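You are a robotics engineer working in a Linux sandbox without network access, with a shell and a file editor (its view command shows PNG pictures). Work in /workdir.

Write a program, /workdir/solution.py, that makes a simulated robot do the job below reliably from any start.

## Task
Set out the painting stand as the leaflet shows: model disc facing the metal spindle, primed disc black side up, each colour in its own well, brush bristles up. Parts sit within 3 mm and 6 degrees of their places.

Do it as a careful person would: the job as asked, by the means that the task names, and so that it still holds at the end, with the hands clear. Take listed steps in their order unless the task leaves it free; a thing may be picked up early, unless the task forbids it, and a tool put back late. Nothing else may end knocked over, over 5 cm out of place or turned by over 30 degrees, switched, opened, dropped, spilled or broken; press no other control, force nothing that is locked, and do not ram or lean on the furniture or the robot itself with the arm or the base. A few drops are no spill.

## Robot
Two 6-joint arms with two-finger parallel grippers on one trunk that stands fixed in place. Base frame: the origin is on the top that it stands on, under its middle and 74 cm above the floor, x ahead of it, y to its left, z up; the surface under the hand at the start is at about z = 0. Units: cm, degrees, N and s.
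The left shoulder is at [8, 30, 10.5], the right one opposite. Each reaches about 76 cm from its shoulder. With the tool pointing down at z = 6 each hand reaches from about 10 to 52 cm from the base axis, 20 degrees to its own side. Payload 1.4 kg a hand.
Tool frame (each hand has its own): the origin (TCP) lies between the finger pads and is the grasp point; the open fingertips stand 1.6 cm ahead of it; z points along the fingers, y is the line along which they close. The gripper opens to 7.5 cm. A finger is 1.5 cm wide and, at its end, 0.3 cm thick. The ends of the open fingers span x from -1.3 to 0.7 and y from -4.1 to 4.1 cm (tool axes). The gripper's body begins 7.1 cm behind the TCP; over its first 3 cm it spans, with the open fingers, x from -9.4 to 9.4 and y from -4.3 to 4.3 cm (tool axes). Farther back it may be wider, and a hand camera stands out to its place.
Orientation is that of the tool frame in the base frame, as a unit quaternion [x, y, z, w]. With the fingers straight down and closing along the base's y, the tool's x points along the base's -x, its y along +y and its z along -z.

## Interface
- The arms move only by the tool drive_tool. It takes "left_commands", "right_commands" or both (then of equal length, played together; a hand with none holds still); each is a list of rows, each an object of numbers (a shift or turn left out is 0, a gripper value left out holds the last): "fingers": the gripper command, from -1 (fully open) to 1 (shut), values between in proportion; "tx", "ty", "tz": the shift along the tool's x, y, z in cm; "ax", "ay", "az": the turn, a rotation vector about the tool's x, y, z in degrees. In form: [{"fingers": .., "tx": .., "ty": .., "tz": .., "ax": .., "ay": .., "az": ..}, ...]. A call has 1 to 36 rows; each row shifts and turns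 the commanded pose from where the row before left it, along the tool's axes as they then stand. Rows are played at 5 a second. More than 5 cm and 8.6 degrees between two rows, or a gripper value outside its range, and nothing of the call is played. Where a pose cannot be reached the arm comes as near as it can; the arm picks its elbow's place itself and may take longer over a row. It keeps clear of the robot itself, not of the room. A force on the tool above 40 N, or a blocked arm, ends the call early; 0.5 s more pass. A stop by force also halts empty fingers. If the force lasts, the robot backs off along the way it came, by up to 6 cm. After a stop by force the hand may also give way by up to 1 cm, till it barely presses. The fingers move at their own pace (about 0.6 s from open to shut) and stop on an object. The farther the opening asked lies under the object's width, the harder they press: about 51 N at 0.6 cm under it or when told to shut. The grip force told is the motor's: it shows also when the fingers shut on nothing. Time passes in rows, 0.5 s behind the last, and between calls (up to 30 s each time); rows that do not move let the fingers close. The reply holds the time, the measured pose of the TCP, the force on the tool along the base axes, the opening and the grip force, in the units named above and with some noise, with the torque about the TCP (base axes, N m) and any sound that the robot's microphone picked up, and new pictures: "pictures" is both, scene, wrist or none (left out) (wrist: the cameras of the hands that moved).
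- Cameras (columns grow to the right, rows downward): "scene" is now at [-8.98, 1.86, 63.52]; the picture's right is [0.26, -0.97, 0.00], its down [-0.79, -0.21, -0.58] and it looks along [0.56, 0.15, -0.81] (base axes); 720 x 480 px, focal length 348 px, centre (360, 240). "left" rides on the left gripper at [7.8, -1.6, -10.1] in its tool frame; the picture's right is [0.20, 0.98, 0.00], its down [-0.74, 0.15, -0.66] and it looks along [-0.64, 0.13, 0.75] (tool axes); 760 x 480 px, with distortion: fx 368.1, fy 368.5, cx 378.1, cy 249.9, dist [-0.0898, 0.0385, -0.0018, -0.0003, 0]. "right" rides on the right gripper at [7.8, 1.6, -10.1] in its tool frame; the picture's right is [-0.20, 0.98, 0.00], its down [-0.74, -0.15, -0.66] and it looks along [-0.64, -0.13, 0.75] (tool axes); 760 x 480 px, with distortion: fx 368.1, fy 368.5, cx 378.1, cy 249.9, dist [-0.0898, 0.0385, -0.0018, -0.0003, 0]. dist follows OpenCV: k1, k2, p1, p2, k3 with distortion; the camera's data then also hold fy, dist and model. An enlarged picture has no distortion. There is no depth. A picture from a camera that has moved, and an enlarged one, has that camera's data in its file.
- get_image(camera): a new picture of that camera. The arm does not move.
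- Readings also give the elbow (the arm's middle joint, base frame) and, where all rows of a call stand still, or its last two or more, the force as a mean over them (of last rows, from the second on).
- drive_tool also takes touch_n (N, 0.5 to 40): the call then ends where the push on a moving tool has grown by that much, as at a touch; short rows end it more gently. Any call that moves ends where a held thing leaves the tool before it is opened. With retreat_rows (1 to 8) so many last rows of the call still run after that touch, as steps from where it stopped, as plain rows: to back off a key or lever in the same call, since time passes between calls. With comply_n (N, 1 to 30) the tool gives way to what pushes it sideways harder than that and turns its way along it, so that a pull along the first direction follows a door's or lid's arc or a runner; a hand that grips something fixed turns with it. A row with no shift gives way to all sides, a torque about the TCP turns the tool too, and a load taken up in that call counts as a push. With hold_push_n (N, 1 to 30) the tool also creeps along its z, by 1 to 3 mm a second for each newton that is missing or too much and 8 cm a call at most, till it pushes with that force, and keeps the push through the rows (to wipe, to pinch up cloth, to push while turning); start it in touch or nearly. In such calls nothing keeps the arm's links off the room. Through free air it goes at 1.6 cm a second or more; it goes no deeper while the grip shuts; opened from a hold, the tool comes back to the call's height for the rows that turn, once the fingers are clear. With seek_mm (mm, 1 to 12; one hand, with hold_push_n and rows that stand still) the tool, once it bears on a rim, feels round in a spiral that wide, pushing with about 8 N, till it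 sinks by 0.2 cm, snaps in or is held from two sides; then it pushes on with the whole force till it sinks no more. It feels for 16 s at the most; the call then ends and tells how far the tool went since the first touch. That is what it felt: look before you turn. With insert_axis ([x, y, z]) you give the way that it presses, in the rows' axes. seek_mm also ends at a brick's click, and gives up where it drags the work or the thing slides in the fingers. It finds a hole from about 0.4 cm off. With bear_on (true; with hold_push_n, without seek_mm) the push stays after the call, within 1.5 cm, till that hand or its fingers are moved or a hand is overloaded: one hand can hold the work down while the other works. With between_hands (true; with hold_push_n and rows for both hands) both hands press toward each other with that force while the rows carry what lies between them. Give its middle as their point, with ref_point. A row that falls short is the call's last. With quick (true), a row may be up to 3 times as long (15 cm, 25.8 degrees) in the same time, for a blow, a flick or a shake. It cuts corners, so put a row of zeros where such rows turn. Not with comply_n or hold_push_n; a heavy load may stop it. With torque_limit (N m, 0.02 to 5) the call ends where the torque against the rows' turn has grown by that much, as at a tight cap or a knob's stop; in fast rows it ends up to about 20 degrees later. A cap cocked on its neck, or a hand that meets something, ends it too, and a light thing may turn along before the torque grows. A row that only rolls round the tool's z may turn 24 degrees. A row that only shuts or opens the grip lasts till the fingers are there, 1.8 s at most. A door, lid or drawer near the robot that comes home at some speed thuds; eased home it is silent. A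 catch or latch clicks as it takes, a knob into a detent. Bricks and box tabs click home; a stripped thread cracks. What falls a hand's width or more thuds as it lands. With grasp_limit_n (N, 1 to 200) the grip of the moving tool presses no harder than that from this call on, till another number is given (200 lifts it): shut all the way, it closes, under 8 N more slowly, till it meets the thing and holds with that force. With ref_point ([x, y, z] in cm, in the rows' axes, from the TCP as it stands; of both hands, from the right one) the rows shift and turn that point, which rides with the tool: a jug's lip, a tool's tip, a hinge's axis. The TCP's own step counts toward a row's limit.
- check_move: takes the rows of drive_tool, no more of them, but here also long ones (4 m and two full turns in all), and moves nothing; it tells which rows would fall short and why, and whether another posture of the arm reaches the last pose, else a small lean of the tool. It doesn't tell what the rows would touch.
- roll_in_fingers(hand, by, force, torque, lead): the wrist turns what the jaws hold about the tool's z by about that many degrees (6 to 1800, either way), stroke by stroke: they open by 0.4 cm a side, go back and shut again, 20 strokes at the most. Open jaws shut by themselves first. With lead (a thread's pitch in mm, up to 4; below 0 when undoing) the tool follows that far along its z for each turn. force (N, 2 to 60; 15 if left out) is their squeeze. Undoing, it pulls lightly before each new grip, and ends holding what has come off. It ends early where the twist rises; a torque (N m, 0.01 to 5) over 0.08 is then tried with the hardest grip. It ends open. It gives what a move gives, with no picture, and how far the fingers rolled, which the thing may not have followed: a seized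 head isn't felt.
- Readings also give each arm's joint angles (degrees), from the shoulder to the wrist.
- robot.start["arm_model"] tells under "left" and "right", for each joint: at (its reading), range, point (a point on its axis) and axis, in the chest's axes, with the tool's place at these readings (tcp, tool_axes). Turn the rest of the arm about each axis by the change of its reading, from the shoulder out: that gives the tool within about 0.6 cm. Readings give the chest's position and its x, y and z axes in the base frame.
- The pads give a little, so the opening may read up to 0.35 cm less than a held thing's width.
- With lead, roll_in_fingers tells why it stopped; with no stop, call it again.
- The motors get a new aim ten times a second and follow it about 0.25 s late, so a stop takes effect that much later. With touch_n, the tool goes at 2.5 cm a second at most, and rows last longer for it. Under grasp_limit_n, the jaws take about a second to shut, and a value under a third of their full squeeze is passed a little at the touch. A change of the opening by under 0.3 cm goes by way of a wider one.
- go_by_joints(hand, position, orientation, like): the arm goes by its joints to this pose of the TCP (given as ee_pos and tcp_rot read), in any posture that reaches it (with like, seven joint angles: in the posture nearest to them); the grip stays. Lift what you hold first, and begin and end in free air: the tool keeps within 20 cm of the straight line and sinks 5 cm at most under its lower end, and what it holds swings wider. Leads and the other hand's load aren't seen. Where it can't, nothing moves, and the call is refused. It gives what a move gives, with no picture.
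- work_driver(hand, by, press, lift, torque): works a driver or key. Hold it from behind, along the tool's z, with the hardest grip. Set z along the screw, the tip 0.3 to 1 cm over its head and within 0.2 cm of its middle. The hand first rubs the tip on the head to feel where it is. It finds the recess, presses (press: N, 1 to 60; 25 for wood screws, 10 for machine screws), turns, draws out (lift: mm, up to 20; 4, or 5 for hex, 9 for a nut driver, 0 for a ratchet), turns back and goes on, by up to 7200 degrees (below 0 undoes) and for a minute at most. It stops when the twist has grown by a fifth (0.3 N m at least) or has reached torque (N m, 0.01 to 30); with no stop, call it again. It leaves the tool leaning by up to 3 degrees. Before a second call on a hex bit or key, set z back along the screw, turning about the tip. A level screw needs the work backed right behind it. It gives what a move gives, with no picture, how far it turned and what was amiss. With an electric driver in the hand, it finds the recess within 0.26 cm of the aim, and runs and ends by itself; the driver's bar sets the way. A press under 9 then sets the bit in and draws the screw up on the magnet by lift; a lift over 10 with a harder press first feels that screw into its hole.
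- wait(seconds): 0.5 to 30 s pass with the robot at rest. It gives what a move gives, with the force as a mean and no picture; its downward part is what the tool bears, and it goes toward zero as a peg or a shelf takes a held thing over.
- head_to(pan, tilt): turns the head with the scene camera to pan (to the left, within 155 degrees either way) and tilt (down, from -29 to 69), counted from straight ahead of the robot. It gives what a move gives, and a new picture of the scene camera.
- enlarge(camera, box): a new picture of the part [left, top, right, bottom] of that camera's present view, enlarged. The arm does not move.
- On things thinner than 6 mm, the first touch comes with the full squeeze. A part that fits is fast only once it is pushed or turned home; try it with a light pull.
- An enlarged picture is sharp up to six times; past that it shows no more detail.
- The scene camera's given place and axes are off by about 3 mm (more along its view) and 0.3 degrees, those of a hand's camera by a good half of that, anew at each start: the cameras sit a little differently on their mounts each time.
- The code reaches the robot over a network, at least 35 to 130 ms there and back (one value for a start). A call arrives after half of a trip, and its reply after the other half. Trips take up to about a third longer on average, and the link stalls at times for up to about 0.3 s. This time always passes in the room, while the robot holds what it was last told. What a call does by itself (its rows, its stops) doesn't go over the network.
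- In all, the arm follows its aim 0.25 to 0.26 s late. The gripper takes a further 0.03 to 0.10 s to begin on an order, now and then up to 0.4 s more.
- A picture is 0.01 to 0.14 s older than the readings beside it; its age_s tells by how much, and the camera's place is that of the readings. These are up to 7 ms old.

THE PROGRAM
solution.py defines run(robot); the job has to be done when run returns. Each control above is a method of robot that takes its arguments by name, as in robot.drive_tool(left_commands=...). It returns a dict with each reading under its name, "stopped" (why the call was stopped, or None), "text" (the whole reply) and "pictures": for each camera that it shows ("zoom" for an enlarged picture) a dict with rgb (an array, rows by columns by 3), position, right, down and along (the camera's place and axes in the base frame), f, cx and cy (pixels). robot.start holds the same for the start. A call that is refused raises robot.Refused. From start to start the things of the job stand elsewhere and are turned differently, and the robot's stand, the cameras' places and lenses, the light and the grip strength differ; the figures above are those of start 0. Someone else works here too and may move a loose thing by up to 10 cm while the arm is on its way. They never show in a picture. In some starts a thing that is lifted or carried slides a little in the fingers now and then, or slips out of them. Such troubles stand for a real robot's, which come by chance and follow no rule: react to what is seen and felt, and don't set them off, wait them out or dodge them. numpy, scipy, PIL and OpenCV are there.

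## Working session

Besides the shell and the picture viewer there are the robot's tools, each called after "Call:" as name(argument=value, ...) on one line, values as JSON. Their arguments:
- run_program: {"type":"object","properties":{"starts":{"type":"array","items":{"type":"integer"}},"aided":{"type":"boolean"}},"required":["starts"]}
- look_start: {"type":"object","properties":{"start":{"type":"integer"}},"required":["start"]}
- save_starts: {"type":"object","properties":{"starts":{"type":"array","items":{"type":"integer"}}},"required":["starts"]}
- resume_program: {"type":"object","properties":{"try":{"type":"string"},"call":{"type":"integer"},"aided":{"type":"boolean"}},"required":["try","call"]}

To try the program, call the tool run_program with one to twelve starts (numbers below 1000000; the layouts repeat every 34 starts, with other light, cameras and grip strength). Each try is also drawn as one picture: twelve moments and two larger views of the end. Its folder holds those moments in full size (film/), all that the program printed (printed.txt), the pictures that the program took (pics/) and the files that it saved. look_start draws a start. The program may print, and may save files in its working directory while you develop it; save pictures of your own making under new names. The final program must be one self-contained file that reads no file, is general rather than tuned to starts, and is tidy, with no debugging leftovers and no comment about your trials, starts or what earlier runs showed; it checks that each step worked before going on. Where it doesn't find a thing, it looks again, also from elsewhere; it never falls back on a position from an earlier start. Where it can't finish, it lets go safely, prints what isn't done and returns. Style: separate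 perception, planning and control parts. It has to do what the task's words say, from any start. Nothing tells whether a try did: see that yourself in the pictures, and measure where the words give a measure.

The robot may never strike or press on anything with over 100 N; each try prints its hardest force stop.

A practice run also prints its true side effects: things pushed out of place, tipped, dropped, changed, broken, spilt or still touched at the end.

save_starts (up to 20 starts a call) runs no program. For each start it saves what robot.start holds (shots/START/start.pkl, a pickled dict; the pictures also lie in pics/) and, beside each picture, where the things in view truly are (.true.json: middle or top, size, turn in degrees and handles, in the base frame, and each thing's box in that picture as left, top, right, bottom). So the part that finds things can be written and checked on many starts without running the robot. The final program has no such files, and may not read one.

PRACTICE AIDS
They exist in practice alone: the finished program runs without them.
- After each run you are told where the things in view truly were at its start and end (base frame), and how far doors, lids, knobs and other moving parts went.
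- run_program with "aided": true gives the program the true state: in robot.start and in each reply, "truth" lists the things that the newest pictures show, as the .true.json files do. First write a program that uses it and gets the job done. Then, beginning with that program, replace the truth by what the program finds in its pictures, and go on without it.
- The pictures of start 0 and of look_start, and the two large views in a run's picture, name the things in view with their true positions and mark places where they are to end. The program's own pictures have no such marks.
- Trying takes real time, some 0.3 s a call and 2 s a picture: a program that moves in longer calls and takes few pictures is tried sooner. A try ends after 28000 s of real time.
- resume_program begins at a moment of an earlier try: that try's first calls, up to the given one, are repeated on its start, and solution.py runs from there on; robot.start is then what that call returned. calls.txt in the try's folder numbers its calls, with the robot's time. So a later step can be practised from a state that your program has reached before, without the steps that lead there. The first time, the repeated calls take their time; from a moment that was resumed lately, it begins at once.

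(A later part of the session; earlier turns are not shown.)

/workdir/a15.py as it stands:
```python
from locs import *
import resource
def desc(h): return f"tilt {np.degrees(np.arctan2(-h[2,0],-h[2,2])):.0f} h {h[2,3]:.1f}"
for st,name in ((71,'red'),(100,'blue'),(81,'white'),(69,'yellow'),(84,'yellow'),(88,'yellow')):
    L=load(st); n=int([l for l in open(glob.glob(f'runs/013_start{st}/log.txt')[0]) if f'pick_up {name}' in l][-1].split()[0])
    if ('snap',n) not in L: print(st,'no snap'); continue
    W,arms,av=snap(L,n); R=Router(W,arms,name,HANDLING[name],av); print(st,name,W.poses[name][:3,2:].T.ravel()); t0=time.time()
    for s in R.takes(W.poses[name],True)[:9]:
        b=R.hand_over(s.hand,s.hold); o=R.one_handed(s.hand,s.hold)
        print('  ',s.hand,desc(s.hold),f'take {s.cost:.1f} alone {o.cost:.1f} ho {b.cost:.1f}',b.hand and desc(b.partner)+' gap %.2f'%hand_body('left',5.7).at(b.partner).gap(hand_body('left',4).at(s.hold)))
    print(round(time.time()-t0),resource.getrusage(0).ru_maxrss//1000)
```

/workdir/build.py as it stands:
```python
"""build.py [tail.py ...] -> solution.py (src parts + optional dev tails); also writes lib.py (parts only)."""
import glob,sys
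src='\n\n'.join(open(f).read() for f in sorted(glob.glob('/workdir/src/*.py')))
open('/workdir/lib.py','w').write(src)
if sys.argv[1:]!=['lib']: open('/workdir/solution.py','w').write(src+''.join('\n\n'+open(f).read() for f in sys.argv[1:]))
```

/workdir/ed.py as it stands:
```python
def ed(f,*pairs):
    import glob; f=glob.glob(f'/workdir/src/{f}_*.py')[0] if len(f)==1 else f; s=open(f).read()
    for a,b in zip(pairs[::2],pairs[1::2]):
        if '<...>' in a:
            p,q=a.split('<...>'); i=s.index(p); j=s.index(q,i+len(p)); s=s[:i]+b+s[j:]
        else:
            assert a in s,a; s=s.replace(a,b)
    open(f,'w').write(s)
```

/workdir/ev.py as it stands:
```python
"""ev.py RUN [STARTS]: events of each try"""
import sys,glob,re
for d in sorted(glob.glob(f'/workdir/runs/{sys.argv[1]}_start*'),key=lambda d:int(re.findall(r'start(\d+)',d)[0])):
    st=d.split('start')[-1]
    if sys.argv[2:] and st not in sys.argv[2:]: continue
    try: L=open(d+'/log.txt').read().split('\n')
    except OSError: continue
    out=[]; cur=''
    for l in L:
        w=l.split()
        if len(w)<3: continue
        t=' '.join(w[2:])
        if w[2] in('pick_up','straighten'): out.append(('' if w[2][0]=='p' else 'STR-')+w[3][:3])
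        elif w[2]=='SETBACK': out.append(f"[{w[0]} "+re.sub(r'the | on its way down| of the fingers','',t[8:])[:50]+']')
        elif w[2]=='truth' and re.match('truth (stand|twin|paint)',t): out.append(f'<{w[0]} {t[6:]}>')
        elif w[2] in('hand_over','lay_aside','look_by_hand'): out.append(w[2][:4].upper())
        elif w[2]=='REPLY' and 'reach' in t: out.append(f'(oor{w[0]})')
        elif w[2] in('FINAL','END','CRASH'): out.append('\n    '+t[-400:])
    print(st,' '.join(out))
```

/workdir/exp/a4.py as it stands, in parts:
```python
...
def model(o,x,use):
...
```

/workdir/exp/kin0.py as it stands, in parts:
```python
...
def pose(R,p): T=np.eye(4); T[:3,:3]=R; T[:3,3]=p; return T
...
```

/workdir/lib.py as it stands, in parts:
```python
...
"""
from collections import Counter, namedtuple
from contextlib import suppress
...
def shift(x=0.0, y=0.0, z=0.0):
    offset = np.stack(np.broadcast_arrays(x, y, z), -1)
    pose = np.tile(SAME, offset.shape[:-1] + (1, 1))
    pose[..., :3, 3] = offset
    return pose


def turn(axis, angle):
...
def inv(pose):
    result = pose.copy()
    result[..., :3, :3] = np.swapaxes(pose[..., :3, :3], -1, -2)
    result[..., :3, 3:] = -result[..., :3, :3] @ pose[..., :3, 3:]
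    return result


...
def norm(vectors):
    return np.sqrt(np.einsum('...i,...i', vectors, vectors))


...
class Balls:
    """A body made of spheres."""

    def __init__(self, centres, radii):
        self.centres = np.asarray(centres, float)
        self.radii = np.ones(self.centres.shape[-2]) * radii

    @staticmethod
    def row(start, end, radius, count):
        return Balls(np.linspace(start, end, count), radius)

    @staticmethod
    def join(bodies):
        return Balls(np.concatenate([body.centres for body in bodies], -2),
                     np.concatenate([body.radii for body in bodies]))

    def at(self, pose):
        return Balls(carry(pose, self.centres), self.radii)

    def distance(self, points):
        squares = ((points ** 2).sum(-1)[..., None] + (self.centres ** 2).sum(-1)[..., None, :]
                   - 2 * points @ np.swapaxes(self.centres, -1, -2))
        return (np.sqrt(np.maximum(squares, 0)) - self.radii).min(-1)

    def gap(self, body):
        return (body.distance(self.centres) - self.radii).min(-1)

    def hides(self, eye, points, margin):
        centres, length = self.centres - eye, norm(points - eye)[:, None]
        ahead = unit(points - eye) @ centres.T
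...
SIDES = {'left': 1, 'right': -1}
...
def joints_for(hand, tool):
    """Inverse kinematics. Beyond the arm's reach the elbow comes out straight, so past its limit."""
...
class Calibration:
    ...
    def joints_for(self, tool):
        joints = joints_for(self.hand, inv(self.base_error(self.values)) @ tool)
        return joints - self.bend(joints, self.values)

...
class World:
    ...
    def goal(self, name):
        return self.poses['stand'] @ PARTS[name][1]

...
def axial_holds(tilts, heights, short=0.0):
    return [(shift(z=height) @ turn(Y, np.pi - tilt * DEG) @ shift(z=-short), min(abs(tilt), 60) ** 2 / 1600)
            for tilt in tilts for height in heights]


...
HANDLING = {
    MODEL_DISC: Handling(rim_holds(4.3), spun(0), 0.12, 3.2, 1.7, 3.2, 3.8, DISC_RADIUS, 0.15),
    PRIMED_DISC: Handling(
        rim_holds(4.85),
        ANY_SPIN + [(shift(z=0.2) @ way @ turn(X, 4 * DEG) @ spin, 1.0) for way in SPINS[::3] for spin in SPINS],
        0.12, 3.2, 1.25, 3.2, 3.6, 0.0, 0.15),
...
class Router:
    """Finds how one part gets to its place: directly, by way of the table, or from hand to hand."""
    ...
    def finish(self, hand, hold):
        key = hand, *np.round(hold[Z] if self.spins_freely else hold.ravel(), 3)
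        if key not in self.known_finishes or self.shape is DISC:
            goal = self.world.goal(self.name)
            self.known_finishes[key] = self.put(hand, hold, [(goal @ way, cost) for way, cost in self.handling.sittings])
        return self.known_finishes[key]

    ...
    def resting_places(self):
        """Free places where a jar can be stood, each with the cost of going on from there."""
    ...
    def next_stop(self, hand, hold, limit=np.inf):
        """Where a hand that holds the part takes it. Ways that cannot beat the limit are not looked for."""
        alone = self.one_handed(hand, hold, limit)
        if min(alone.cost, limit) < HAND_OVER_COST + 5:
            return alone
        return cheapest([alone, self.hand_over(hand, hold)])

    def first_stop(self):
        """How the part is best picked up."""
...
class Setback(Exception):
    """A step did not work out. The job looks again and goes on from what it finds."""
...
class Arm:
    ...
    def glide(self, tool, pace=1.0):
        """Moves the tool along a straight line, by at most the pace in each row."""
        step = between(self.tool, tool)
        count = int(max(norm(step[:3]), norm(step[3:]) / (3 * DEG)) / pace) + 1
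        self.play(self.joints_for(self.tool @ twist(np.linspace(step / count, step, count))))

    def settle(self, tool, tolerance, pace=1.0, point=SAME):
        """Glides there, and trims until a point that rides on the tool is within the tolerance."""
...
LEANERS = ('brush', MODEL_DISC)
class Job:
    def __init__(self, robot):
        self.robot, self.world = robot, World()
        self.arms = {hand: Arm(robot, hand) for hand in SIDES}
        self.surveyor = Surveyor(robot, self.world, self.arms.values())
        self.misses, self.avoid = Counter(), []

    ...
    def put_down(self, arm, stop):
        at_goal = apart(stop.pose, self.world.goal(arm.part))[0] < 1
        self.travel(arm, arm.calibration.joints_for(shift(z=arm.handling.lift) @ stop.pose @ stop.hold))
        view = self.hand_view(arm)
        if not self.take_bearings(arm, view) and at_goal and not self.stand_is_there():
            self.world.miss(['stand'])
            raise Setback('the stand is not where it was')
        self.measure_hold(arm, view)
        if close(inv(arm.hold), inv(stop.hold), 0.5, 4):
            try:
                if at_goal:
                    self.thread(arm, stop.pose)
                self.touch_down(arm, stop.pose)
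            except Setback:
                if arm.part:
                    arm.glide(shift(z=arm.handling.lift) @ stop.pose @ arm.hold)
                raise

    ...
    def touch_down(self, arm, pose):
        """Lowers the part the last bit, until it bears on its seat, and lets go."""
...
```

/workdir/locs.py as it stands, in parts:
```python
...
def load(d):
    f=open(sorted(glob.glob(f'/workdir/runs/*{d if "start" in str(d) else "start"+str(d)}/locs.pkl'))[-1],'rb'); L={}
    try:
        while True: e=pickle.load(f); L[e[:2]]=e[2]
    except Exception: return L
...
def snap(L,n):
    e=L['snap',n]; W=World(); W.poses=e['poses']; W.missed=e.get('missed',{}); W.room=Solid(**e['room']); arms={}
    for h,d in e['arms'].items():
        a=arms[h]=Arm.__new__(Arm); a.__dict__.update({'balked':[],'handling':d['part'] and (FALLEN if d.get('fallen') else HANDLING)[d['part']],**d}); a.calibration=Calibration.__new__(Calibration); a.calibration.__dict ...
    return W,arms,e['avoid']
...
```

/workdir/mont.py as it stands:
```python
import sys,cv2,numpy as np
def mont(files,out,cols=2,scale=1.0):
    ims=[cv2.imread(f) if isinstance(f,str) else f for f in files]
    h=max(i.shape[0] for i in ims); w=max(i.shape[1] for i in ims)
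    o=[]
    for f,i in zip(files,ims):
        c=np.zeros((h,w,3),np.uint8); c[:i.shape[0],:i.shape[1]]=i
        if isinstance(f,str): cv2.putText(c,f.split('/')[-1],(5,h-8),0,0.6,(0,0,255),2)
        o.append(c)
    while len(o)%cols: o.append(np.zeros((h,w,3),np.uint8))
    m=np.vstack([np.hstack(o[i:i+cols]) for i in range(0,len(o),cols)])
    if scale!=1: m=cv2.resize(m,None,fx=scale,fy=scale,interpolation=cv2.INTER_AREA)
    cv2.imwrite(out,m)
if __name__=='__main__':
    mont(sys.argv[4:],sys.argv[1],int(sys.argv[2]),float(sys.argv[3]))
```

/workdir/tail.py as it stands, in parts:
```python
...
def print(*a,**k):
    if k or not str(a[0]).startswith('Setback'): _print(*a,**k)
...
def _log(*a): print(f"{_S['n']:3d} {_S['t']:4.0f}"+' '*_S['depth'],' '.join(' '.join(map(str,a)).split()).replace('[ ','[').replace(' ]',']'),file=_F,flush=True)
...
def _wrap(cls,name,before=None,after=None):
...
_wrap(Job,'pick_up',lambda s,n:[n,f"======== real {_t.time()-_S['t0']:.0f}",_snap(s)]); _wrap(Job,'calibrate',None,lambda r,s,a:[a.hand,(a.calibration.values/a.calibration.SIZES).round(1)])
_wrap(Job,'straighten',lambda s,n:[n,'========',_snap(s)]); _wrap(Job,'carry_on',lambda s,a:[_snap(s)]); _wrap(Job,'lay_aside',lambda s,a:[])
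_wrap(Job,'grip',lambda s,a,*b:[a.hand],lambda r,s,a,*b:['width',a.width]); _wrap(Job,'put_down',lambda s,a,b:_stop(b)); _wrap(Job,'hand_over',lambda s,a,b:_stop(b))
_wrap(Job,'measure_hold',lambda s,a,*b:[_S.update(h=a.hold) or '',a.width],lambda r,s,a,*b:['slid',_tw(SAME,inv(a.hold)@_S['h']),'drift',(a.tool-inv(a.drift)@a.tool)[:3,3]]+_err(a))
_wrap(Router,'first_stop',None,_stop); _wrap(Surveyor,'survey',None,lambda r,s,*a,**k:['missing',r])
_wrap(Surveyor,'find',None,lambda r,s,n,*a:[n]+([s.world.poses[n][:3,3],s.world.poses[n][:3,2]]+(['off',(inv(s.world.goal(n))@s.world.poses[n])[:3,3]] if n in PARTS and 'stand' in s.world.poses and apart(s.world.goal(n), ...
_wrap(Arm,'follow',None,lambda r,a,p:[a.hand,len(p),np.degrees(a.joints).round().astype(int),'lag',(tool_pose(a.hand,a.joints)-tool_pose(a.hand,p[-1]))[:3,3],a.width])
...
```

View /workdir/start0/pics/000_scene.png

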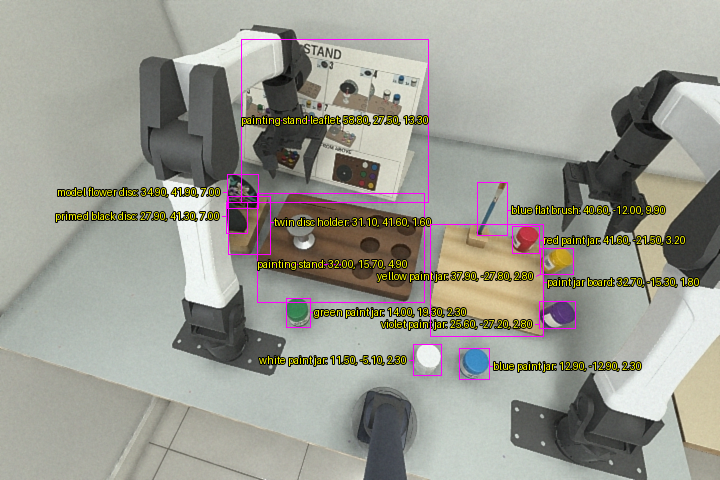

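```bash
cd /workdir && ls runs/013_start74 && python3 ev.py 013 && cat ins.py && cat dev.py
```

```text
calls.txt
film
film.png
locs.pkl
log.txt
pics
printed.txt
solution.py
69 mod pri HAND [110 primed disc met something] [116 primed disc met something] [122 primed disc met something] whi [156 white met something] blu gre vio red yel
71 <20 stand [33.8, -4.1, 4.9] -180.0 0> mod pri whi blu gre vio red LAY_
73 <25 stand [27.1, 18.9, 4.9] -92.0 0> mod pri HAND [113 primed disc met something] [119 primed disc met something] [127 primed disc met something] whi blu gre vio red yel bru STR-mod 
    FINAL mod 0.10/90 pri 0.14/0 whi 0.12/0 blu 0.13/0 gre 0.14/0 vio 0.10/0 red 0.13/0 yel 0.10/0 bru 0.08/0 spin 0.0 
    END real 1545 cpu 123
74 mod pri whi [120 white met something] [127 white met something] [133 white met something] [141 white met something] [150 white met something] blu gre vio red yel bru STR-mod 
    FINAL mod 0.15/90 pri 0.11/0 whi 0.04/0 blu 0.08/0 gre 0.15/0 vio 0.05/0 red 0.04/0 yel 0.11/0 bru 0.08/0 spin 180.0 
    END real 1522 cpu 116
75 mod pri HAND whi blu gre vio red [243 red met something] [249 red met something] yel bru STR-bru STR-bru STR-bru STR-bru STR-bru 
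    FINAL mod 0.10/90 pri 0.05/0 whi 0.10/0 blu 0.10/0 gre 0.10/0 vio 0.10/0 red 0.03/0 yel 0.10/0 bru 0.05/0 spin -4.0 
    END real 1715 cpu 124
81 mod pri HAND [104 primed disc met something] [113 primed disc met something] [120 primed disc met something] [129 primed disc met something] [138 primed disc met something] [147 primed disc met something] [156 primed disc met something] [165 primed disc met something] [174 primed disc met something] [183 primed disc met something] [192 primed disc met something] [198 primed disc met something] [207 primed disc met something] [216 primed disc met something] [224 primed disc met something] whi HAND [273 white met something] [279 white met something] [287 white met something] blu [307 blue is not where it was] blu gre vio red yel [431 yellow met something] bru 
    FINAL mod 0.18/90 pri 0.08/0 whi 0.14/0 blu 0.04/0 gre 0.09/0 vio 0.10/0 red 0.10/0 yel 0.06/0 bru 0.08/0 spin 1.0 
    END real 1949 cpu 165
82 mod pri whi blu gre vio red yel bru STR-bru STR-bru STR-bru STR-mod 
    FINAL mod 0.21/91 pri 0.08/0 whi 0.13/0 blu 0.10/0 gre 0.05/0 vio 0.06/0 red 0.11/0 yel 0.07/0 bru 0.07/0 spin -3.0 
    END real 1530 cpu 109
84 mod pri whi blu [139 fingers missed blue] blu gre vio [214 violet met something] red yel yel yel
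88 mod pri [146 primed disc met something] [152 primed disc met something] [158 primed disc met something] whi blu gre vio red yel
89 <31 stand [37.9, -15.9, 4.9] -97.0 0> <31 painting stand leaflet [60.3, -6.3, 13.3] -87.0 0> mod [86 model disc met something] pri whi blu gre vio red yel bru STR-bru STR-mod 
    FINAL mod 0.15/90 pri 0.06/0 whi 0.07/0 blu 0.14/0 gre 0.06/0 vio 0.09/0 red 0.06/0 yel 0.14/0 bru 0.08/0 spin 8.0 
    END real 1561 cpu 129
92 mod pri whi blu blu gre vio red red yel [275 yellow slipped out] yel yel bru STR-bru 
    FINAL mod 0.18/90 pri 0.08/0 whi 0.11/0 blu 0.10/0 gre 0.14/0 vio 0.03/0 red 0.14/0 yel 0.04/0 bru 0.11/0 spin -181.0 
    END real 1668 cpu 136
100 mod pri whi [110 white is not where it was] whi blu LAY_
"""ins.py RUN..: each insertion try: true offset at the mouth (from final seat) and result"""
import sys,glob,re,numpy as np
np.set_printoptions(precision=2,suppress=True)
v=lambda s:np.array(s.split(),float)
R={}
for d in [d for r in sys.argv[1:] for d in sorted(glob.glob(f'/workdir/runs/{r}_start*/log.txt'))]:
    cur=None; prev=None
    for l in open(d):
        w=l.split()
        if w[2]=='pick_up': cur=w[3]
        m=re.search(r'glide -> \[(.*?)\] err \[(.*?)\] (\S+) \S+ TRUE-est \[(.*?)\] tilt (\d+)/(\d+)',l)
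        if m:
            g=[v(m[i]) for i in (1,2,4)]+[m[5],m[6]]
            if prev and abs(prev[0][2]-g[0][2]-1.4)<.02:
                R.setdefault((cur,d.split('start')[1].split('/')[0]),[]).append((prev,g))
            prev=g
        else: prev=None
if __name__=='__main__':
  for (cur,st),T in R.items():
    if len(T)>2:
        print(st,cur)
        for p,g in T: print('   aim',(p[0]-T[0][0][0])[:2],'at',(p[0]-T[0][0][0]+p[1])[:2],'true',(p[0]-T[0][0][0]+p[1]+p[2])[:2],'-> at',(g[0]-T[0][1][0]+g[1])[:2],'true',(g[0]-T[0][1][0]+g[1]+g[2])[:2],'dz',g[1][2],g[2][2],'tilt',p[3],g[3])
import pickle,json,time,glob,sys
from lib import *
from mont import mont
np.set_printoptions(precision=2,suppress=True,linewidth=180)
NAMES={'painting stand':'stand','paint jar board':'board','twin disc holder':'holder','painting stand leaflet':'leaflet','model flower disc':MODEL_DISC,'primed black disc':PRIMED_DISC,'blue flat brush':'brush',**{c+' paint jar':c for c in WELLS}}
def true_pose(t):
    n=NAMES[t['name']]; c=t['centre']; R=turn(Z,t['yaw']*DEG)
    if n in('stand','board','holder'): return shift(c[0],c[1],0.)@R
    if n=='leaflet': return shift(c[0],c[1],0.)@R@shift(y=-9.55)
    return shift(*map(float,c))@R@turn(X,t['tilt']*DEG)
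def truths(l): return {NAMES[t['name']]:true_pose(t) for t in l if t['name'] in NAMES}
def draw(view,shape,rel,solids=(),im=None,col=(0,255,0)):
    im=view.rgb[:,:,::-1].copy() if im is None else im
    p,w,_=view.visible_edges(shape,rel,solids)
    if len(p):
        u,t=view.outline(rel,p,w); off,ok=view.nearest_edges(u,t,3)
        for a,o in zip(u,ok&(abs(off)<1.4)): cv2.circle(im,tuple((a*4).round().astype(int)),5,col if o else (0,0,255),-1,cv2.LINE_AA,2)
    return im
def show(view,shape,s,solids=(),im=None): return draw(view,shape,inv(s.camera)@s.pose,solids,im)
def loadpic(f):
    p=json.load(open(f[:-4]+'.json')); p['rgb']=cv2.imread(f)[:,:,::-1].copy(); return p
class FakeArm:
    part=None
    def __init__(s,h,q): s.hand,s.joints=h,q
    def body(s): fr=links(s.hand,s.joints); return Balls.join([arm_body(fr),hand_body(s.hand,7.5).at(fr[3])])
class FakeRobot:
    """overview + stored zooms; enlarge composes from the sharpest stored pictures"""
    def __init__(s,scene,zooms=()): s.scene,s.zooms,s.n=scene,sorted(zooms,key=lambda p:p['f']),0
    def get_image(s,camera): return {'pictures':{'scene':s.scene}}
    def enlarge(s,camera,box):
        s.n+=1; k=720/(box[2]-box[0]); p=dict(s.scene); p['f']*=k; p['cx']=(p['cx']-box[0])*k; p['cy']=(p['cy']-box[1])*k
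        for z in sorted(s.zooms,key=lambda z:np.hypot(z['cx']-360-(p['cx']-360)*z['f']/p['f'],z['cy']-240-(p['cy']-240)*z['f']/p['f'])):
            r=z['f']/p['f']
            if .5<r<1.2 and np.hypot(z['cx']-360-(p['cx']-360)*r,z['cy']-240-(p['cy']-240)*r)<110: return {'pictures':{'zoom':z}}
        p['rgb']=cv2.resize(s.scene['rgb'][box[1]:box[3],box[0]:box[2]],(720,480),interpolation=cv2.INTER_CUBIC); return {'pictures':{'zoom':p}}
```

```bash
cd /workdir && python3 ins.py 013 | cut -c1-170; grep -n "met something" -B32 runs/013_start81/log.txt | sed -n 1,75p | cut -c1-200
```

```text
69 primed
   aim [0. 0.] at [-0.07  0.03] true [-0.03  0.09] -> at [-0.04  0.06] true [-0.01  0.1 ] dz 0.64 0.01 tilt 0 2
   aim [0.02 0.02] at [-0.04  0.06] true [-0.01  0.11] -> at [-0.05  0.04] true [-0.01  0.11] dz 0.65 -0.05 tilt 1 1
   aim [0.19 0.  ] at [0.2  0.07] true [0.18 0.09] -> at [0.04 0.01] true [0.02 0.1 ] dz 0.53 -0.03 tilt 0 1
   aim [-0.14  0.03] at [-0.18  0.02] true [-0.09  0.02] -> at [-0.18  0.04] true [-0.12  0.02] dz -0.17 0.04 tilt 0 0
73 primed
   aim [0. 0.] at [ 0.22 -0.11] true [-0.02  0.12] -> at [0.   0.08] true [0.   0.13] dz 0.67 -0.1 tilt 0 2
   aim [-0.01  0.  ] at [-0.02  0.03] true [-0.02  0.13] -> at [-0.02  0.06] true [-0.01  0.13] dz 0.65 0.03 tilt 0 1
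   aim [0.17 0.01] at [0.14 0.08] true [0.09 0.24] -> at [0.13 0.16] true [0.11 0.25] dz 0.79 -0.01 tilt 0 1
   aim [-0.16  0.01] at [-0.18  0.05] true [-0.    0.04] -> at [-0.11  0.09] true [-0.    0.14] dz 0.2 -0.04 tilt 0 0
74 white
   aim [0. 0.] at [ 0.07 -0.01] true [0.04 0.12] -> at [0.03 0.07] true [0.05 0.22] dz 0.84 0.15 tilt 1 1
   aim [-0.01 -0.03] at [-0.   -0.02] true [0.03 0.09] -> at [-0.09  0.02] true [0.04 0.09] dz 0.74 0.15 tilt 1 1
   aim [ 0.16 -0.04] at [ 0.18 -0.03] true [0.14 0.08] -> at [-0.06  0.08] true [0.03 0.17] dz 0.81 0.18 tilt 1 2
   aim [-0.18 -0.04] at [-0.18  0.02] true [-0.06  0.09] -> at [-0.22 -0.02] true [-0.07  0.08] dz 0.67 0.12 tilt 1 1
   aim [-0.01  0.13] at [0.01 0.09] true [-0.06  0.18] -> at [-0.02  0.06] true [-0.07  0.18] dz 0.77 0.12 tilt 1 1
   aim [-0.01 -0.21] at [ 0.07 -0.02] true [-0.06  0.07] -> at [-0.01 -0.24] true [-0.16 -0.11] dz -0.04 0.13 tilt 1 1
75 red
   aim [0. 0.] at [-0.04  0.07] true [-0.11  0.  ] -> at [0.12 0.  ] true [-0.01  0.09] dz 0.67 0.11 tilt 1 1
   aim [0.01 0.  ] at [0.   0.03] true [-0.19  0.  ] -> at [0.11 0.06] true [-0.01  0.09] dz 0.62 0.16 tilt 1 1
   aim [0.18 0.  ] at [0.17 0.02] true [-0.  0.] -> at [0.18 0.04] true [0.11 0.  ] dz 0.03 0.15 tilt 1 1
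81 primed
   aim [0. 0.] at [0.02 0.05] true [0.11 0.15] -> at [0.07 0.02] true [0.11 0.15] dz 0.82 -0.02 tilt 0 1
   aim [-0.01  0.01] at [ 0.06 -0.  ] true [0.01 0.16] -> at [-0.09  0.04] true [0.02 0.16] dz 0.61 0.09 tilt 0 1
   aim [0.16 0.01] at [ 0.24 -0.  ] true [0.22 0.16] -> at [0.05 0.04] true [0.11 0.06] dz 0.72 0.08 tilt 0 1
   aim [-0.16  0.04] at [-0.29  0.08] true [-0.06  0.09] -> at [-0.12  0.06] true [-0.06  0.2 ] dz 0.58 0.11 tilt 1 1
   aim [0.01 0.21] at [-0.08  0.26] true [0.14 0.3 ] -> at [0.01 0.27] true [0.13 0.29] dz 0.87 0.02 tilt 0 1
   aim [ 0.03 -0.13] at [-0.03 -0.08] true [ 0.24 -0.11] -> at [-0.12 -0.02] true [ 0.16 -0.11] dz 0.64 0.12 tilt 0 1
   aim [0.29 0.19] at [0.32 0.13] true [0.37 0.2 ] -> at [0.23 0.27] true [0.47 0.29] dz 0.83 0.13 tilt 0 1
   aim [0.04 0.34] at [0.27 0.24] true [0.42 0.28] -> at [-0.07  0.39] true [0.37 0.39] dz 0.82 0.15 tilt 0 1
   aim [-0.22 -0.1 ] at [-0.2  -0.05] true [-0.14 -0.  ] -> at [-0.23  0.01] true [-0.04 -0.  ] dz 0.58 -0.0 tilt 1 1
   aim [ 0.05 -0.25] at [ 0.1  -0.34] true [ 0.18 -0.29] -> at [-0.03 -0.16] true [ 0.27 -0.2 ] dz 0.85 0.13 tilt 0 1
   aim [ 0.3  -0.11] at [ 0.3  -0.11] true [ 0.37 -0.01] -> at [0.22 0.04] true [ 0.37 -0.01] dz 0.99 -0.02 tilt 0 1
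   aim [0.03 0.04] at [-0.03  0.09] true [0.05 0.19] -> at [0.01 0.03] true [0.05 0.09] dz 0.53 0.05 tilt 0 1
   aim [0.04 0.05] at [0.11 0.01] true [0.05 0.2 ] -> at [0.06 0.04] true [0.06 0.2 ] dz 0.6 0.11 tilt 0 1
   aim [0.2  0.06] at [0.16 0.09] true [0.06 0.21] -> at [0.09 0.07] true [-0.03  0.21] dz 0.67 0.02 tilt 0 1
   aim [-0.13  0.06] at [-0.19  0.07] true [-0.03  0.11] -> at [-0.14  0.02] true [-0.03  0.12] dz 0.11 0.03 tilt 0 0
81 white
   aim [0. 0.] at [ 0.04 -0.02] true [0.06 0.07] -> at [-0.14  0.14] true [0.05 0.07] dz 0.79 0.09 tilt 0 1
   aim [ 0.   -0.01] at [ 0.03 -0.05] true [ 0.07 -0.03] -> at [-0.11  0.09] true [0.06 0.06] dz 0.79 -0.01 tilt 1 1
   aim [ 0.18 -0.01] at [0.2 0. ] true [0.18 0.07] -> at [0.06 0.04] true [0.07 0.06] dz 0.86 -0.07 tilt 1 1
   aim [-0.16 -0.01] at [-0.21  0.01] true [-0.02 -0.03] -> at [-0.17  0.05] true [-0.02 -0.03] dz 0.21 -0.03 tilt 1 1
88 primed
   aim [0. 0.] at [0.09 0.01] true [ 0.16 -0.01] -> at [-0.1 -0.1] true [ 0.1  -0.02] dz 0.5 -0.1 tilt 4 3
   aim [0.01 0.03] at [0.06 0.06] true [0.29 0.11] -> at [ 0.15 -0.05] true [0.39 0.02] dz 0.83 -0.05 tilt 4 3
   aim [0.17 0.03] at [0.22 0.03] true [0.36 0.02] -> at [0.39 0.01] true [ 0.35 -0.07] dz 0.78 -0.02 tilt 4 3
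   aim [-0.17  0.02] at [-0.07  0.07] true [-0.16  0.02] -> at [-0.17 -0.05] true [-0.05 -0.09] dz 0.39 -0.09 tilt 4 3
168- 87  182    grip right
169- 89  190      follow -> right 1 [16 -15 128 67 -49 70] lag [-0. -0.01 -0.08] 3.18
170- 90  190     loc89 disc hand q 0.97 sh 0.71 obj 0.10 0.4 cam 0.05 0.0
171- 91  191     glide -> [19.67 -9.59 16.39] err [-0.06 -0.01 0.06] 0.2 3.18
172- 92  192     glide -> [19.2 -7.65 14.73] err [-0.02 -0.01 0.08] 0.2 3.18
173- 93  194    grip -> width 0.05
174- 93  194    release
175- 94  194     glide -> [15.27 -1.27 16.01] err [-0.08 0.01 -0.03] 0.2 0.03
176- 96  197    glide -> [13.31 0.5 18.54] err [-0.16 0.06 0.01] 0.3 3.23
177- 96  197  carry_on
178- 97  202    follow -> left 2 [0 -35 104 21 0 0] lag [-0.11 -0.08 0.25] 3.23
179- 97  202   put_down 2.0 right [30.37 34.8 8.55]
180- 98  208     follow -> right 2 [57 54 83 -48 -28 92] lag [-0.03 0.01 0.3] 0.05
181- 99  208    loc90 stand hand q 0.91 sh 0.20 obj 0.00 0.0 cam 0.10 0.2
182- 99  208    measure_hold 0.05
183-100  208     loc91 disc hand q 0.98 sh 0.55 obj 0.06 0.2 cam 0.04 0.0
184-100  208     loc92 disc head q 0.99 sh 0.91 obj 0.04 0.1 cam 0.11 0.1
185-100  208     loc93 disc head q 0.99 sh 0.91 obj 0.07 0.3 cam 0.06 0.0
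186-100  208     loc94 disc hand q 0.98 sh 0.56 obj 0.02 0.1 cam 0.04 0.0
187-100  208     loc95 disc hand q 0.97 sh 0.55 obj 0.16 0.3 cam 0.02 0.0
188-100  208     loc96 disc head q 0.98 sh 0.91 obj 0.17 0.8 cam 0.11 0.1
189-100  208     loc97 disc head q 0.98 sh 0.91 obj 0.14 1.0 cam 0.04 0.0
190-100  208     loc98 disc hand q 0.96 sh 0.55 obj 0.02 0.2 cam 0.04 0.0
191-100  208     loc99 disc hand q 0.98 sh 0.55 obj 0.30 0.1 cam 0.00 0.0
192-100  208     loc100 disc head q 0.99 sh 0.91 obj 0.35 1.4 cam 0.14 0.1
193-100  208     loc101 disc head q 0.99 sh 0.91 obj 0.20 2.9 cam 0.03 0.0
194-100  208     loc102 disc hand q 0.97 sh 0.55 obj 0.05 0.9 cam 0.04 0.0
195-100  208    measure_hold -> slid [-0.08 -0. 0.01 -0.09 -0. -0.15] drift [0.05 0.01 0.03] TRUE-est [0.1 0.16 -0.07] tilt 0/0
196-101  211    glide -> [31.2 30.07 10.8] err [-0.01 0.06 0.19] 0.3 0.05 TRUE-est [0.14 0.09 -0.11] tilt 0/0
197-102  212    glide -> [31.2 30.07 10.15] err [0.02 0.05 0.06] 0.3 0.05 TRUE-est [0.09 0.1 -0.02] tilt 0/0
198-103  214    glide -> [31.2 30.07 8.75] err [0.07 0.02 0.82] 0.7 0.05 TRUE-est [0.04 0.13 -0.02] tilt 1/1
199-104  215    glide -> [31.2 30.07 11.75] err [0.03 0. -0.17] 0.2 0.05 TRUE-est [-0.02 0.15 -0.2] tilt 0/0
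200:104  215    SETBACK the primed disc met something on its way down
201-104  215  carry_on
202-104  215   put_down 2.0 right [30.37 34.8 8.55]
203-105  215    loc103 stand hand q 0.89 sh 0.20 obj 0.00 0.0 cam 0.12 0.1
204-105  215    measure_hold 0.05
205-106  215     loc104 disc hand q 0.97 sh 0.56 obj 0.02 0.1 cam 0.04 0.0
206-106  215     loc105 disc head q 0.98 sh 0.90 obj 0.02 0.1 cam 0.10 0.1
207-106  215     loc106 disc head q 0.98 sh 0.90 obj 0.01 0.1 cam 0.06 0.0
208-106  215     loc107 disc hand q 0.97 sh 0.56 obj 0.01 0.1 cam 0.04 0.1
209-106  215     loc108 disc hand q 0.96 sh 0.55 obj 0.13 0.2 cam 0.02 0.0
210-106  215     loc109 disc head q 0.98 sh 0.90 obj 0.12 1.4 cam 0.10 0.1
211-106  215     loc110 disc head q 0.97 sh 0.91 obj 0.03 1.6 cam 0.04 0.0
212-106  215     loc111 disc hand q 0.95 sh 0.55 obj 0.02 0.2 cam 0.04 0.0
213-106  215     loc112 disc hand q 0.98 sh 0.55 obj 0.31 0.5 cam 0.01 0.0
214-106  215     loc113 disc head q 0.99 sh 0.90 obj 0.33 5.1 cam 0.15 0.1
215-106  215     loc114 disc head q 0.99 sh 0.90 obj 0.09 4.3 cam 0.03 0.0
216-106  215     loc115 disc hand q 0.96 sh 0.55 obj 0.05 0.6 cam 0.04 0.0
217-106  215    measure_hold -> slid [-0.01 -0. -0. -0.01 -0. -0.03] drift [-0.02 0.02 -0.02] TRUE-est [0.02 0.11 -0.09] tilt 0/0
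218-107  218    glide -> [31.19 30.08 10.81] err [0.08 -0. 0.39] 0.4 0.05 TRUE-est [0.02 0.15 0.08] tilt 0/0
219-108  219    glide -> [31.19 30.08 10.16] err [-0.02 0.06 0.18] 0.2 0.05 TRUE-est [0.03 0.09 0.06] tilt 0/0
220-109  220    glide -> [31.19 30.08 10.16] err [0.09 -0.02 0.11] 0.4 0.05 TRUE-est [-0.09 0.16 0.02] tilt 0/0
221-110  220    glide -> [31.19 30.08 10.16] err [-0.13 0.08 0.19] 0.3 0.05 TRUE-est [0.16 0.07 -0.07] tilt 0/0
222-111  221    glide -> [31.19 30.08 10.16] err [0.07 -0.01 -0.12] 0.3 0.05 TRUE-est [-0.05 0.16 -0.02] tilt 0/0
223-112  223    glide -> [31.19 30.08 8.76] err [-0.08 0.03 0.61] 0.7 0.05 TRUE-est [0.11 0.12 0.09] tilt 1/1
224-113  224    glide -> [31.19 30.08 11.76] err [0.06 0. -0.26] 0.2 0.05 TRUE-est [-0.04 0.15 -0.09] tilt 0/0
225:113  224    SETBACK the primed disc met something on its way down
226-113  224  carry_on
227-113  224   put_down 2.0 right [30.37 34.8 8.55]
228-114  224    loc116 stand hand q 0.90 sh 0.16 obj 0.00 0.0 cam 0.15 0.1
229-114  224    measure_hold 0.05
230-115  224     loc117 disc hand q 0.95 sh 0.56 obj 0.02 0.1 cam 0.03 0.0
231-115  224     loc118 disc head q 0.96 sh 0.90 obj 0.02 0.1 cam 0.14 0.1
232-115  224     loc119 disc head q 0.97 sh 0.90 obj 0.01 0.2 cam 0.07 0.0
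233-115  224     loc120 disc hand q 0.94 sh 0.56 obj 0.01 0.2 cam 0.04 0.0
234-115  224     loc121 disc hand q 0.97 sh 0.55 obj 0.16 0.4 cam 0.02 0.0
235-115  224     loc122 disc head q 0.96 sh 0.91 obj 0.15 0.7 cam 0.15 0.1
236-115  224     loc123 disc head q 0.97 sh 0.91 obj 0.02 1.0 cam 0.06 0.0
237-115  224     loc124 disc hand q 0.95 sh 0.55 obj 0.02 0.2 cam 0.04 0.0
238-115  224     loc125 disc hand q 0.98 sh 0.54 obj 0.28 0.6 cam 0.01 0.0
239-115  224     loc126 disc head q 0.98 sh 0.90 obj 0.27 3.0 cam 0.17 0.1
240-115  224     loc127 disc head q 0.98 sh 0.90 obj 0.09 4.6 cam 0.04 0.0
241-115  224     loc128 disc hand q 0.95 sh 0.55 obj 0.06 0.8 cam 0.05 0.0
242-115  224    measure_hold -> slid [0.01 0.01 -0. 0.04 -0. -0.01] drift [-0.11 0.06 -0.01] TRUE-est [0.08 0.09 -0.08] tilt 0/0
```

```bash
cd /workdir && export OMP_NUM_THREADS=1 && cp -r src src_v3 && python3 - <<'E'
from ed import ed
ed('f',"""    axial_holds(range(-30, 51, 10), [1.25]) + axial_holds((-105, -90, -75, -60, 55, 65, 75, 90, 105), (-1.1, 0.9), 0.4),
""","""    axial_holds(range(-30, 51, 10), [1.25]) + axial_holds((-90, -75, -60, -42, 55, 65, 75, 90), [0.9], 0.4)
    + axial_holds((-115, -100, -85, -70, -55, 90, 105, 120, 132), [-1.2], 0.4),
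""",
"np.where(gaps > 0.45, onward + 2 / np.maximum(gaps, 0.45), np.inf)","np.where(gaps > 0.25, onward + 2 / np.maximum(gaps, 0.25) ** 2, np.inf)")
E
python3 build.py lib && timeout 550 python3 a15.py
```

```text
71 red [  0.06   1.     0.01  35.22 -21.89   2.01]
   right tilt 105 h -1.3 take 3.5 alone inf ho 17.0 tilt 30 h 1.2 gap 0.47
   right tilt 90 h -1.2 take 3.6 alone inf ho inf None
4 185
100 blue [ -0.08  -1.    -0.    41.42 -61.88   2.03]
   right tilt 120 h -1.4 take 3.7 alone inf ho 10.6 tilt 30 h 1.2 gap 0.87
   right tilt 105 h -1.3 take 3.9 alone inf ho 16.9 tilt 30 h 1.2 gap 0.47
   right tilt 132 h -1.5 take 4.3 alone inf ho 9.7 tilt 30 h 1.2 gap 1.31
5 185
81 white [-0.01  1.    0.02 38.69  7.06  2.29]
   left tilt -60 h 1.1 take 3.5 alone inf ho inf None
   left tilt -75 h 1.0 take 3.5 alone inf ho 21.2 tilt 40 h 1.2 gap 0.40
   left tilt -55 h -1.0 take 3.5 alone inf ho inf None
   right tilt 105 h -1.3 take 3.8 alone inf ho 17.0 tilt 30 h 1.2 gap 0.47
   left tilt -70 h -1.1 take 4.0 alone inf ho 11.2 tilt 50 h 1.2 gap 0.98
   right tilt 90 h -1.2 take 5.1 alone inf ho inf None
7 200
69 yellow [ -0.     0.     1.    41.85 -20.85   3.23]
   right tilt 0 h 1.2 take 1.1 alone 1.8 ho inf None
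   right tilt -30 h 1.2 take 1.3 alone 2.1 ho inf None
   right tilt 10 h 1.2 take 1.4 alone 1.7 ho inf None
   right tilt -20 h 1.2 take 1.4 alone 2.3 ho inf None
   right tilt -10 h 1.2 take 1.5 alone 2.6 ho inf None
   right tilt 20 h 1.2 take 1.9 alone 1.8 ho inf None
   right tilt 30 h 1.2 take 2.1 alone 1.5 ho inf None
   right tilt -42 h 1.2 take 2.1 alone 1.7 ho inf None
   right tilt 40 h 1.2 take 2.4 alone 1.5 ho inf None
5 203
84 yellow [-0.01  0.    1.   23.98 -0.36  2.57]
   left tilt 0 h 1.2 take 0.7 alone 6.7 ho inf None
   left tilt 10 h 1.2 take 0.7 alone 7.7 ho inf None
   left tilt -10 h 1.2 take 0.7 alone 3.3 ho inf None
   right tilt -10 h 1.2 take 0.8 alone 7.7 ho inf None
   right tilt 0 h 1.2 take 0.8 alone 7.7 ho inf None
   right tilt 10 h 1.2 take 0.8 alone 7.7 ho inf None
   left tilt -20 h 1.2 take 0.9 alone 7.6 ho inf None
   right tilt -20 h 1.2 take 0.9 alone 7.7 ho inf None
   right tilt 20 h 1.2 take 1.0 alone 7.8 ho inf None
8 210
88 yellow [-0.   -0.    1.    1.24 -9.5   2.36]
   right tilt -20 h 1.2 take 2.1 alone 23.0 ho inf None
   right tilt -10 h 1.2 take 2.1 alone 23.1 ho inf None
   right tilt 30 h 1.2 take 2.8 alone 23.4 ho inf None
   right tilt 40 h 1.2 take 3.3 alone 23.6 ho inf None
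   left tilt 0 h 1.2 take 18.4 alone 24.6 ho inf None
5 210
```

```bash
cd /workdir && export OMP_NUM_THREADS=1 && cat > a16.py <<'E'
from locs import *
def desc(h): return f"tilt {np.degrees(np.arctan2(-h[2,0],-h[2,2])):.0f} h {h[2,3]:.1f}"
st,name=88,'yellow'
L=load(st); n=int([l for l in open(glob.glob(f'runs/013_start{st}/log.txt')[0]) if f'pick_up {name}' in l][-1].split()[0])
W,arms,av=snap(L,n); R=Router(W,arms,name,HANDLING[name],av); print(W.goal(name)[:3,3],W.goal('red')[:3,3])
for h,e in R.holds:
    o=[]
    for hand in SIDES:
        s=R.finish(hand,h)
        if s.cost<np.inf:
            q=R.spaces[hand].model.joints_for(s.pose@h); o+=[hand,round(s.cost,1),np.degrees(q).round()]
    if o: print(desc(h),*o)
print([(p[:2,3].round(),round(c,1)) for p,c in R.resting_places[::24]])
a=R.first_stop(); b=R.next_stop(a.hand,a.hold); print(a.cost,a.hand,b.cost,b.pose[:3,3],np.degrees(R.spaces[a.hand].model.joints_for(b.pose@b.hold)))
E
python3 a16.py; tail -22 runs/013_start88/log.txt | cut -c1-160
```

```text
[ 15.69 -28.27   3.67] [ 15.72 -21.67   3.67]
tilt 0 h 1.2 right 18.7 [ -0. -31. 144.  65.  -2.  16.]
tilt 10 h 1.2 right 19.1 [  4. -43. 147.  64.   2.  20.]
[(array([34.,  7.]), np.float64(23.1)), (array([10., 14.]), np.float64(23.0)), (array([ 38., -36.]), np.float64(22.5)), (array([ 38., -44.]), np.float64(22.5)), (array([ 24., -41.]), np.float64(23.0)), (array([ 17., -41.]), np.float64(22.5)), (array([ 38., -51.]), np.float64(22.5)), (array([ 24., -48.]), np.float64(22.5)), (array([ 17., -48.]), np.float64(22.4)), (array([ 38., -58.]), np.float64(22.8))]
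25.14461402044579 right 23.033625015390214 [ 16.8 -48.4   3.2] [-88.29  -6.16 134.46  53.84 -20.36  77.52]
296  477     loc281 jar head q 0.93 sh 0.65 obj 0.03 0.2 cam 0.08 0.1
296  477     loc282 jar head q 0.94 sh 0.65 obj 0.17 0.4 cam 0.03 0.1
296  477     loc283 jar hand q 0.92 sh 0.86 obj 0.11 0.1 cam 0.02 0.0
296  477    measure_hold -> slid [0.02 0. -0.03 -0.36 0.17 0.] drift [-0.02 0. 0.03] TRUE-est [0.13 -0.06 -0.01] tilt 0/1
297  483    glide -> [15.77 -21.67 7.25] err [-0.12 0.13 -0.19] 0.5 3.87 TRUE-est [0.06 -0.06 0.02] tilt 1/0
298  484    glide -> [15.77 -21.67 6.6] err [-0.14 0.14 -0.18] 0.3 3.87 TRUE-est [0.07 0.03 -0.04] tilt 0/0
299  486    glide -> [15.77 -21.67 6.6] err [-0.03 0.04 -0.09] 0.3 3.87 TRUE-est [0.06 -0.07 -0.03] tilt 1/0
300  487    glide -> [15.77 -21.67 5.2] err [0.06 0.04 -0.11] 0.4 3.87 TRUE-est [-0.03 -0.07 -0.01] tilt 1/0
301  488    glide -> [15.77 -21.67 5.1] err [-0.04 0.01 -0.03] 0.3 3.87 TRUE-est [0.07 -0.04 0.01] tilt 1/0
302  490    glide -> [15.77 -21.67 4.65] err [-0.04 0. 0.23] 0.4 3.87 TRUE-est [-0.03 -0.03 0.] tilt 1/0
302  490    release
303  491     glide -> [15.73 -21.66 4.88] err [-0.03 0.04 0.01] 0.2 3.87
305  494    glide -> [15.62 -21.54 10.4] err [-0.08 0.11 -0.3] 0.3 5.67
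306  499   follow -> right 1 [1 -35 105 20 1 0] lag [-0.15 0.28 -0.2] 5.67
307  499    loc284 stand head q 0.84 sh 0.61 obj 1.87 90.3 cam 0.00 0.0
308  499    loc285 stand head q 0.86 sh 0.61 obj 0.01 0.0 cam 0.00 0.0
308  499   find -> stand [22.15 -15.9 0.] [-0. 0. 1.]
309  499    loc286 jar head q 0.89 sh 0.71 obj 0.08 0.3 cam 0.01 0.0
309  499   find -> red [15.66 -21.7 3.68] [-0. 0. 1.] off [0.03 -0.07 0.01]
309  499  survey -> missing []
310  499  survey -> missing []
310  499  pick_up yellow ======== real 986
```

```bash
cd /workdir && export OMP_NUM_THREADS=1 && python3 - <<'E'
from ed import ed
ed('h',"# Where a part is aimed<...>LEANERS =","""# Where a part is aimed in turn, from the middle of its place: an evenly filled spiral.
AIMS = [turn(Z, 2.4 * k) @ shift(0.075 * np.sqrt(k + (k > 0))) @ turn(Z, -2.4 * k) for k in range(18)]
""",
"self.misses, self.avoid = Counter(), []","self.avoid = []",
"""                if at_goal:
                    self.thread(arm, stop.pose)
                self.touch_down(arm, stop.pose)
""","""                self.touch_down(arm, self.thread(arm, stop.pose) if at_goal else stop.pose)
""",
"    def thread(self, arm, pose):<...>    def touch_down",'''    @staticmethod
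    def thread(arm, pose):
        """Starts the part into its place, dipping it ever farther round the aim until the soft joints
        tell that it no longer rests on a rim. Gives the pose to which it goes on from there."""
        mouth = shift(z=arm.handling.depth) @ pose @ arm.hold
        foot = inv(pose @ arm.hold) @ shift(z=-arm.handling.foot) @ pose
        arm.glide(shift(z=1) @ mouth)
        for aim in AIMS:
            arm.settle(shift(z=0.4) @ aim @ mouth, 0.1 if aim is AIMS[0] else 0.3, 0.4, foot)
            arm.glide(shift(z=-1.2) @ aim @ mouth, 0.3)
            if (arm.tool @ foot - mouth @ foot)[Z, 3] < -0.72:
                return aim @ pose
        raise Setback(f'the {arm.part} does not go into its place')

''')
ed('a',"from collections import Counter, namedtuple","from collections import namedtuple")
ed('tail.py',"_wrap(Job,'lay_aside',lambda s,a:[])","_wrap(Job,'lay_aside',lambda s,a:[])\n_ot=Job.thread\ndef _thr(a,p):\n    r=_ot(a,p); _log('THREAD',int(np.argmin([norm((m@p-r)[:3,3]) for m in AIMS]))); return r\nJob.thread=staticmethod(_thr)")
ed('ev.py',"        elif w[2]=='SETBACK'","        elif w[2]=='THREAD' and w[3]!='0': out.append('+'+w[3])\n        elif w[2]=='SETBACK'")
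E
python3 build.py tail.py && python3 -c "import solution" ; rm -f log.txt locs.pkl; free -m; df -h /workdir | tail -1
```

```text
               total        used        free      shared  buff/cache   available
Mem:            3984         406        3275          13         529        3578
Swap:              0           0           0
/dev/vda        252G  4.6G   77G   6% /
```

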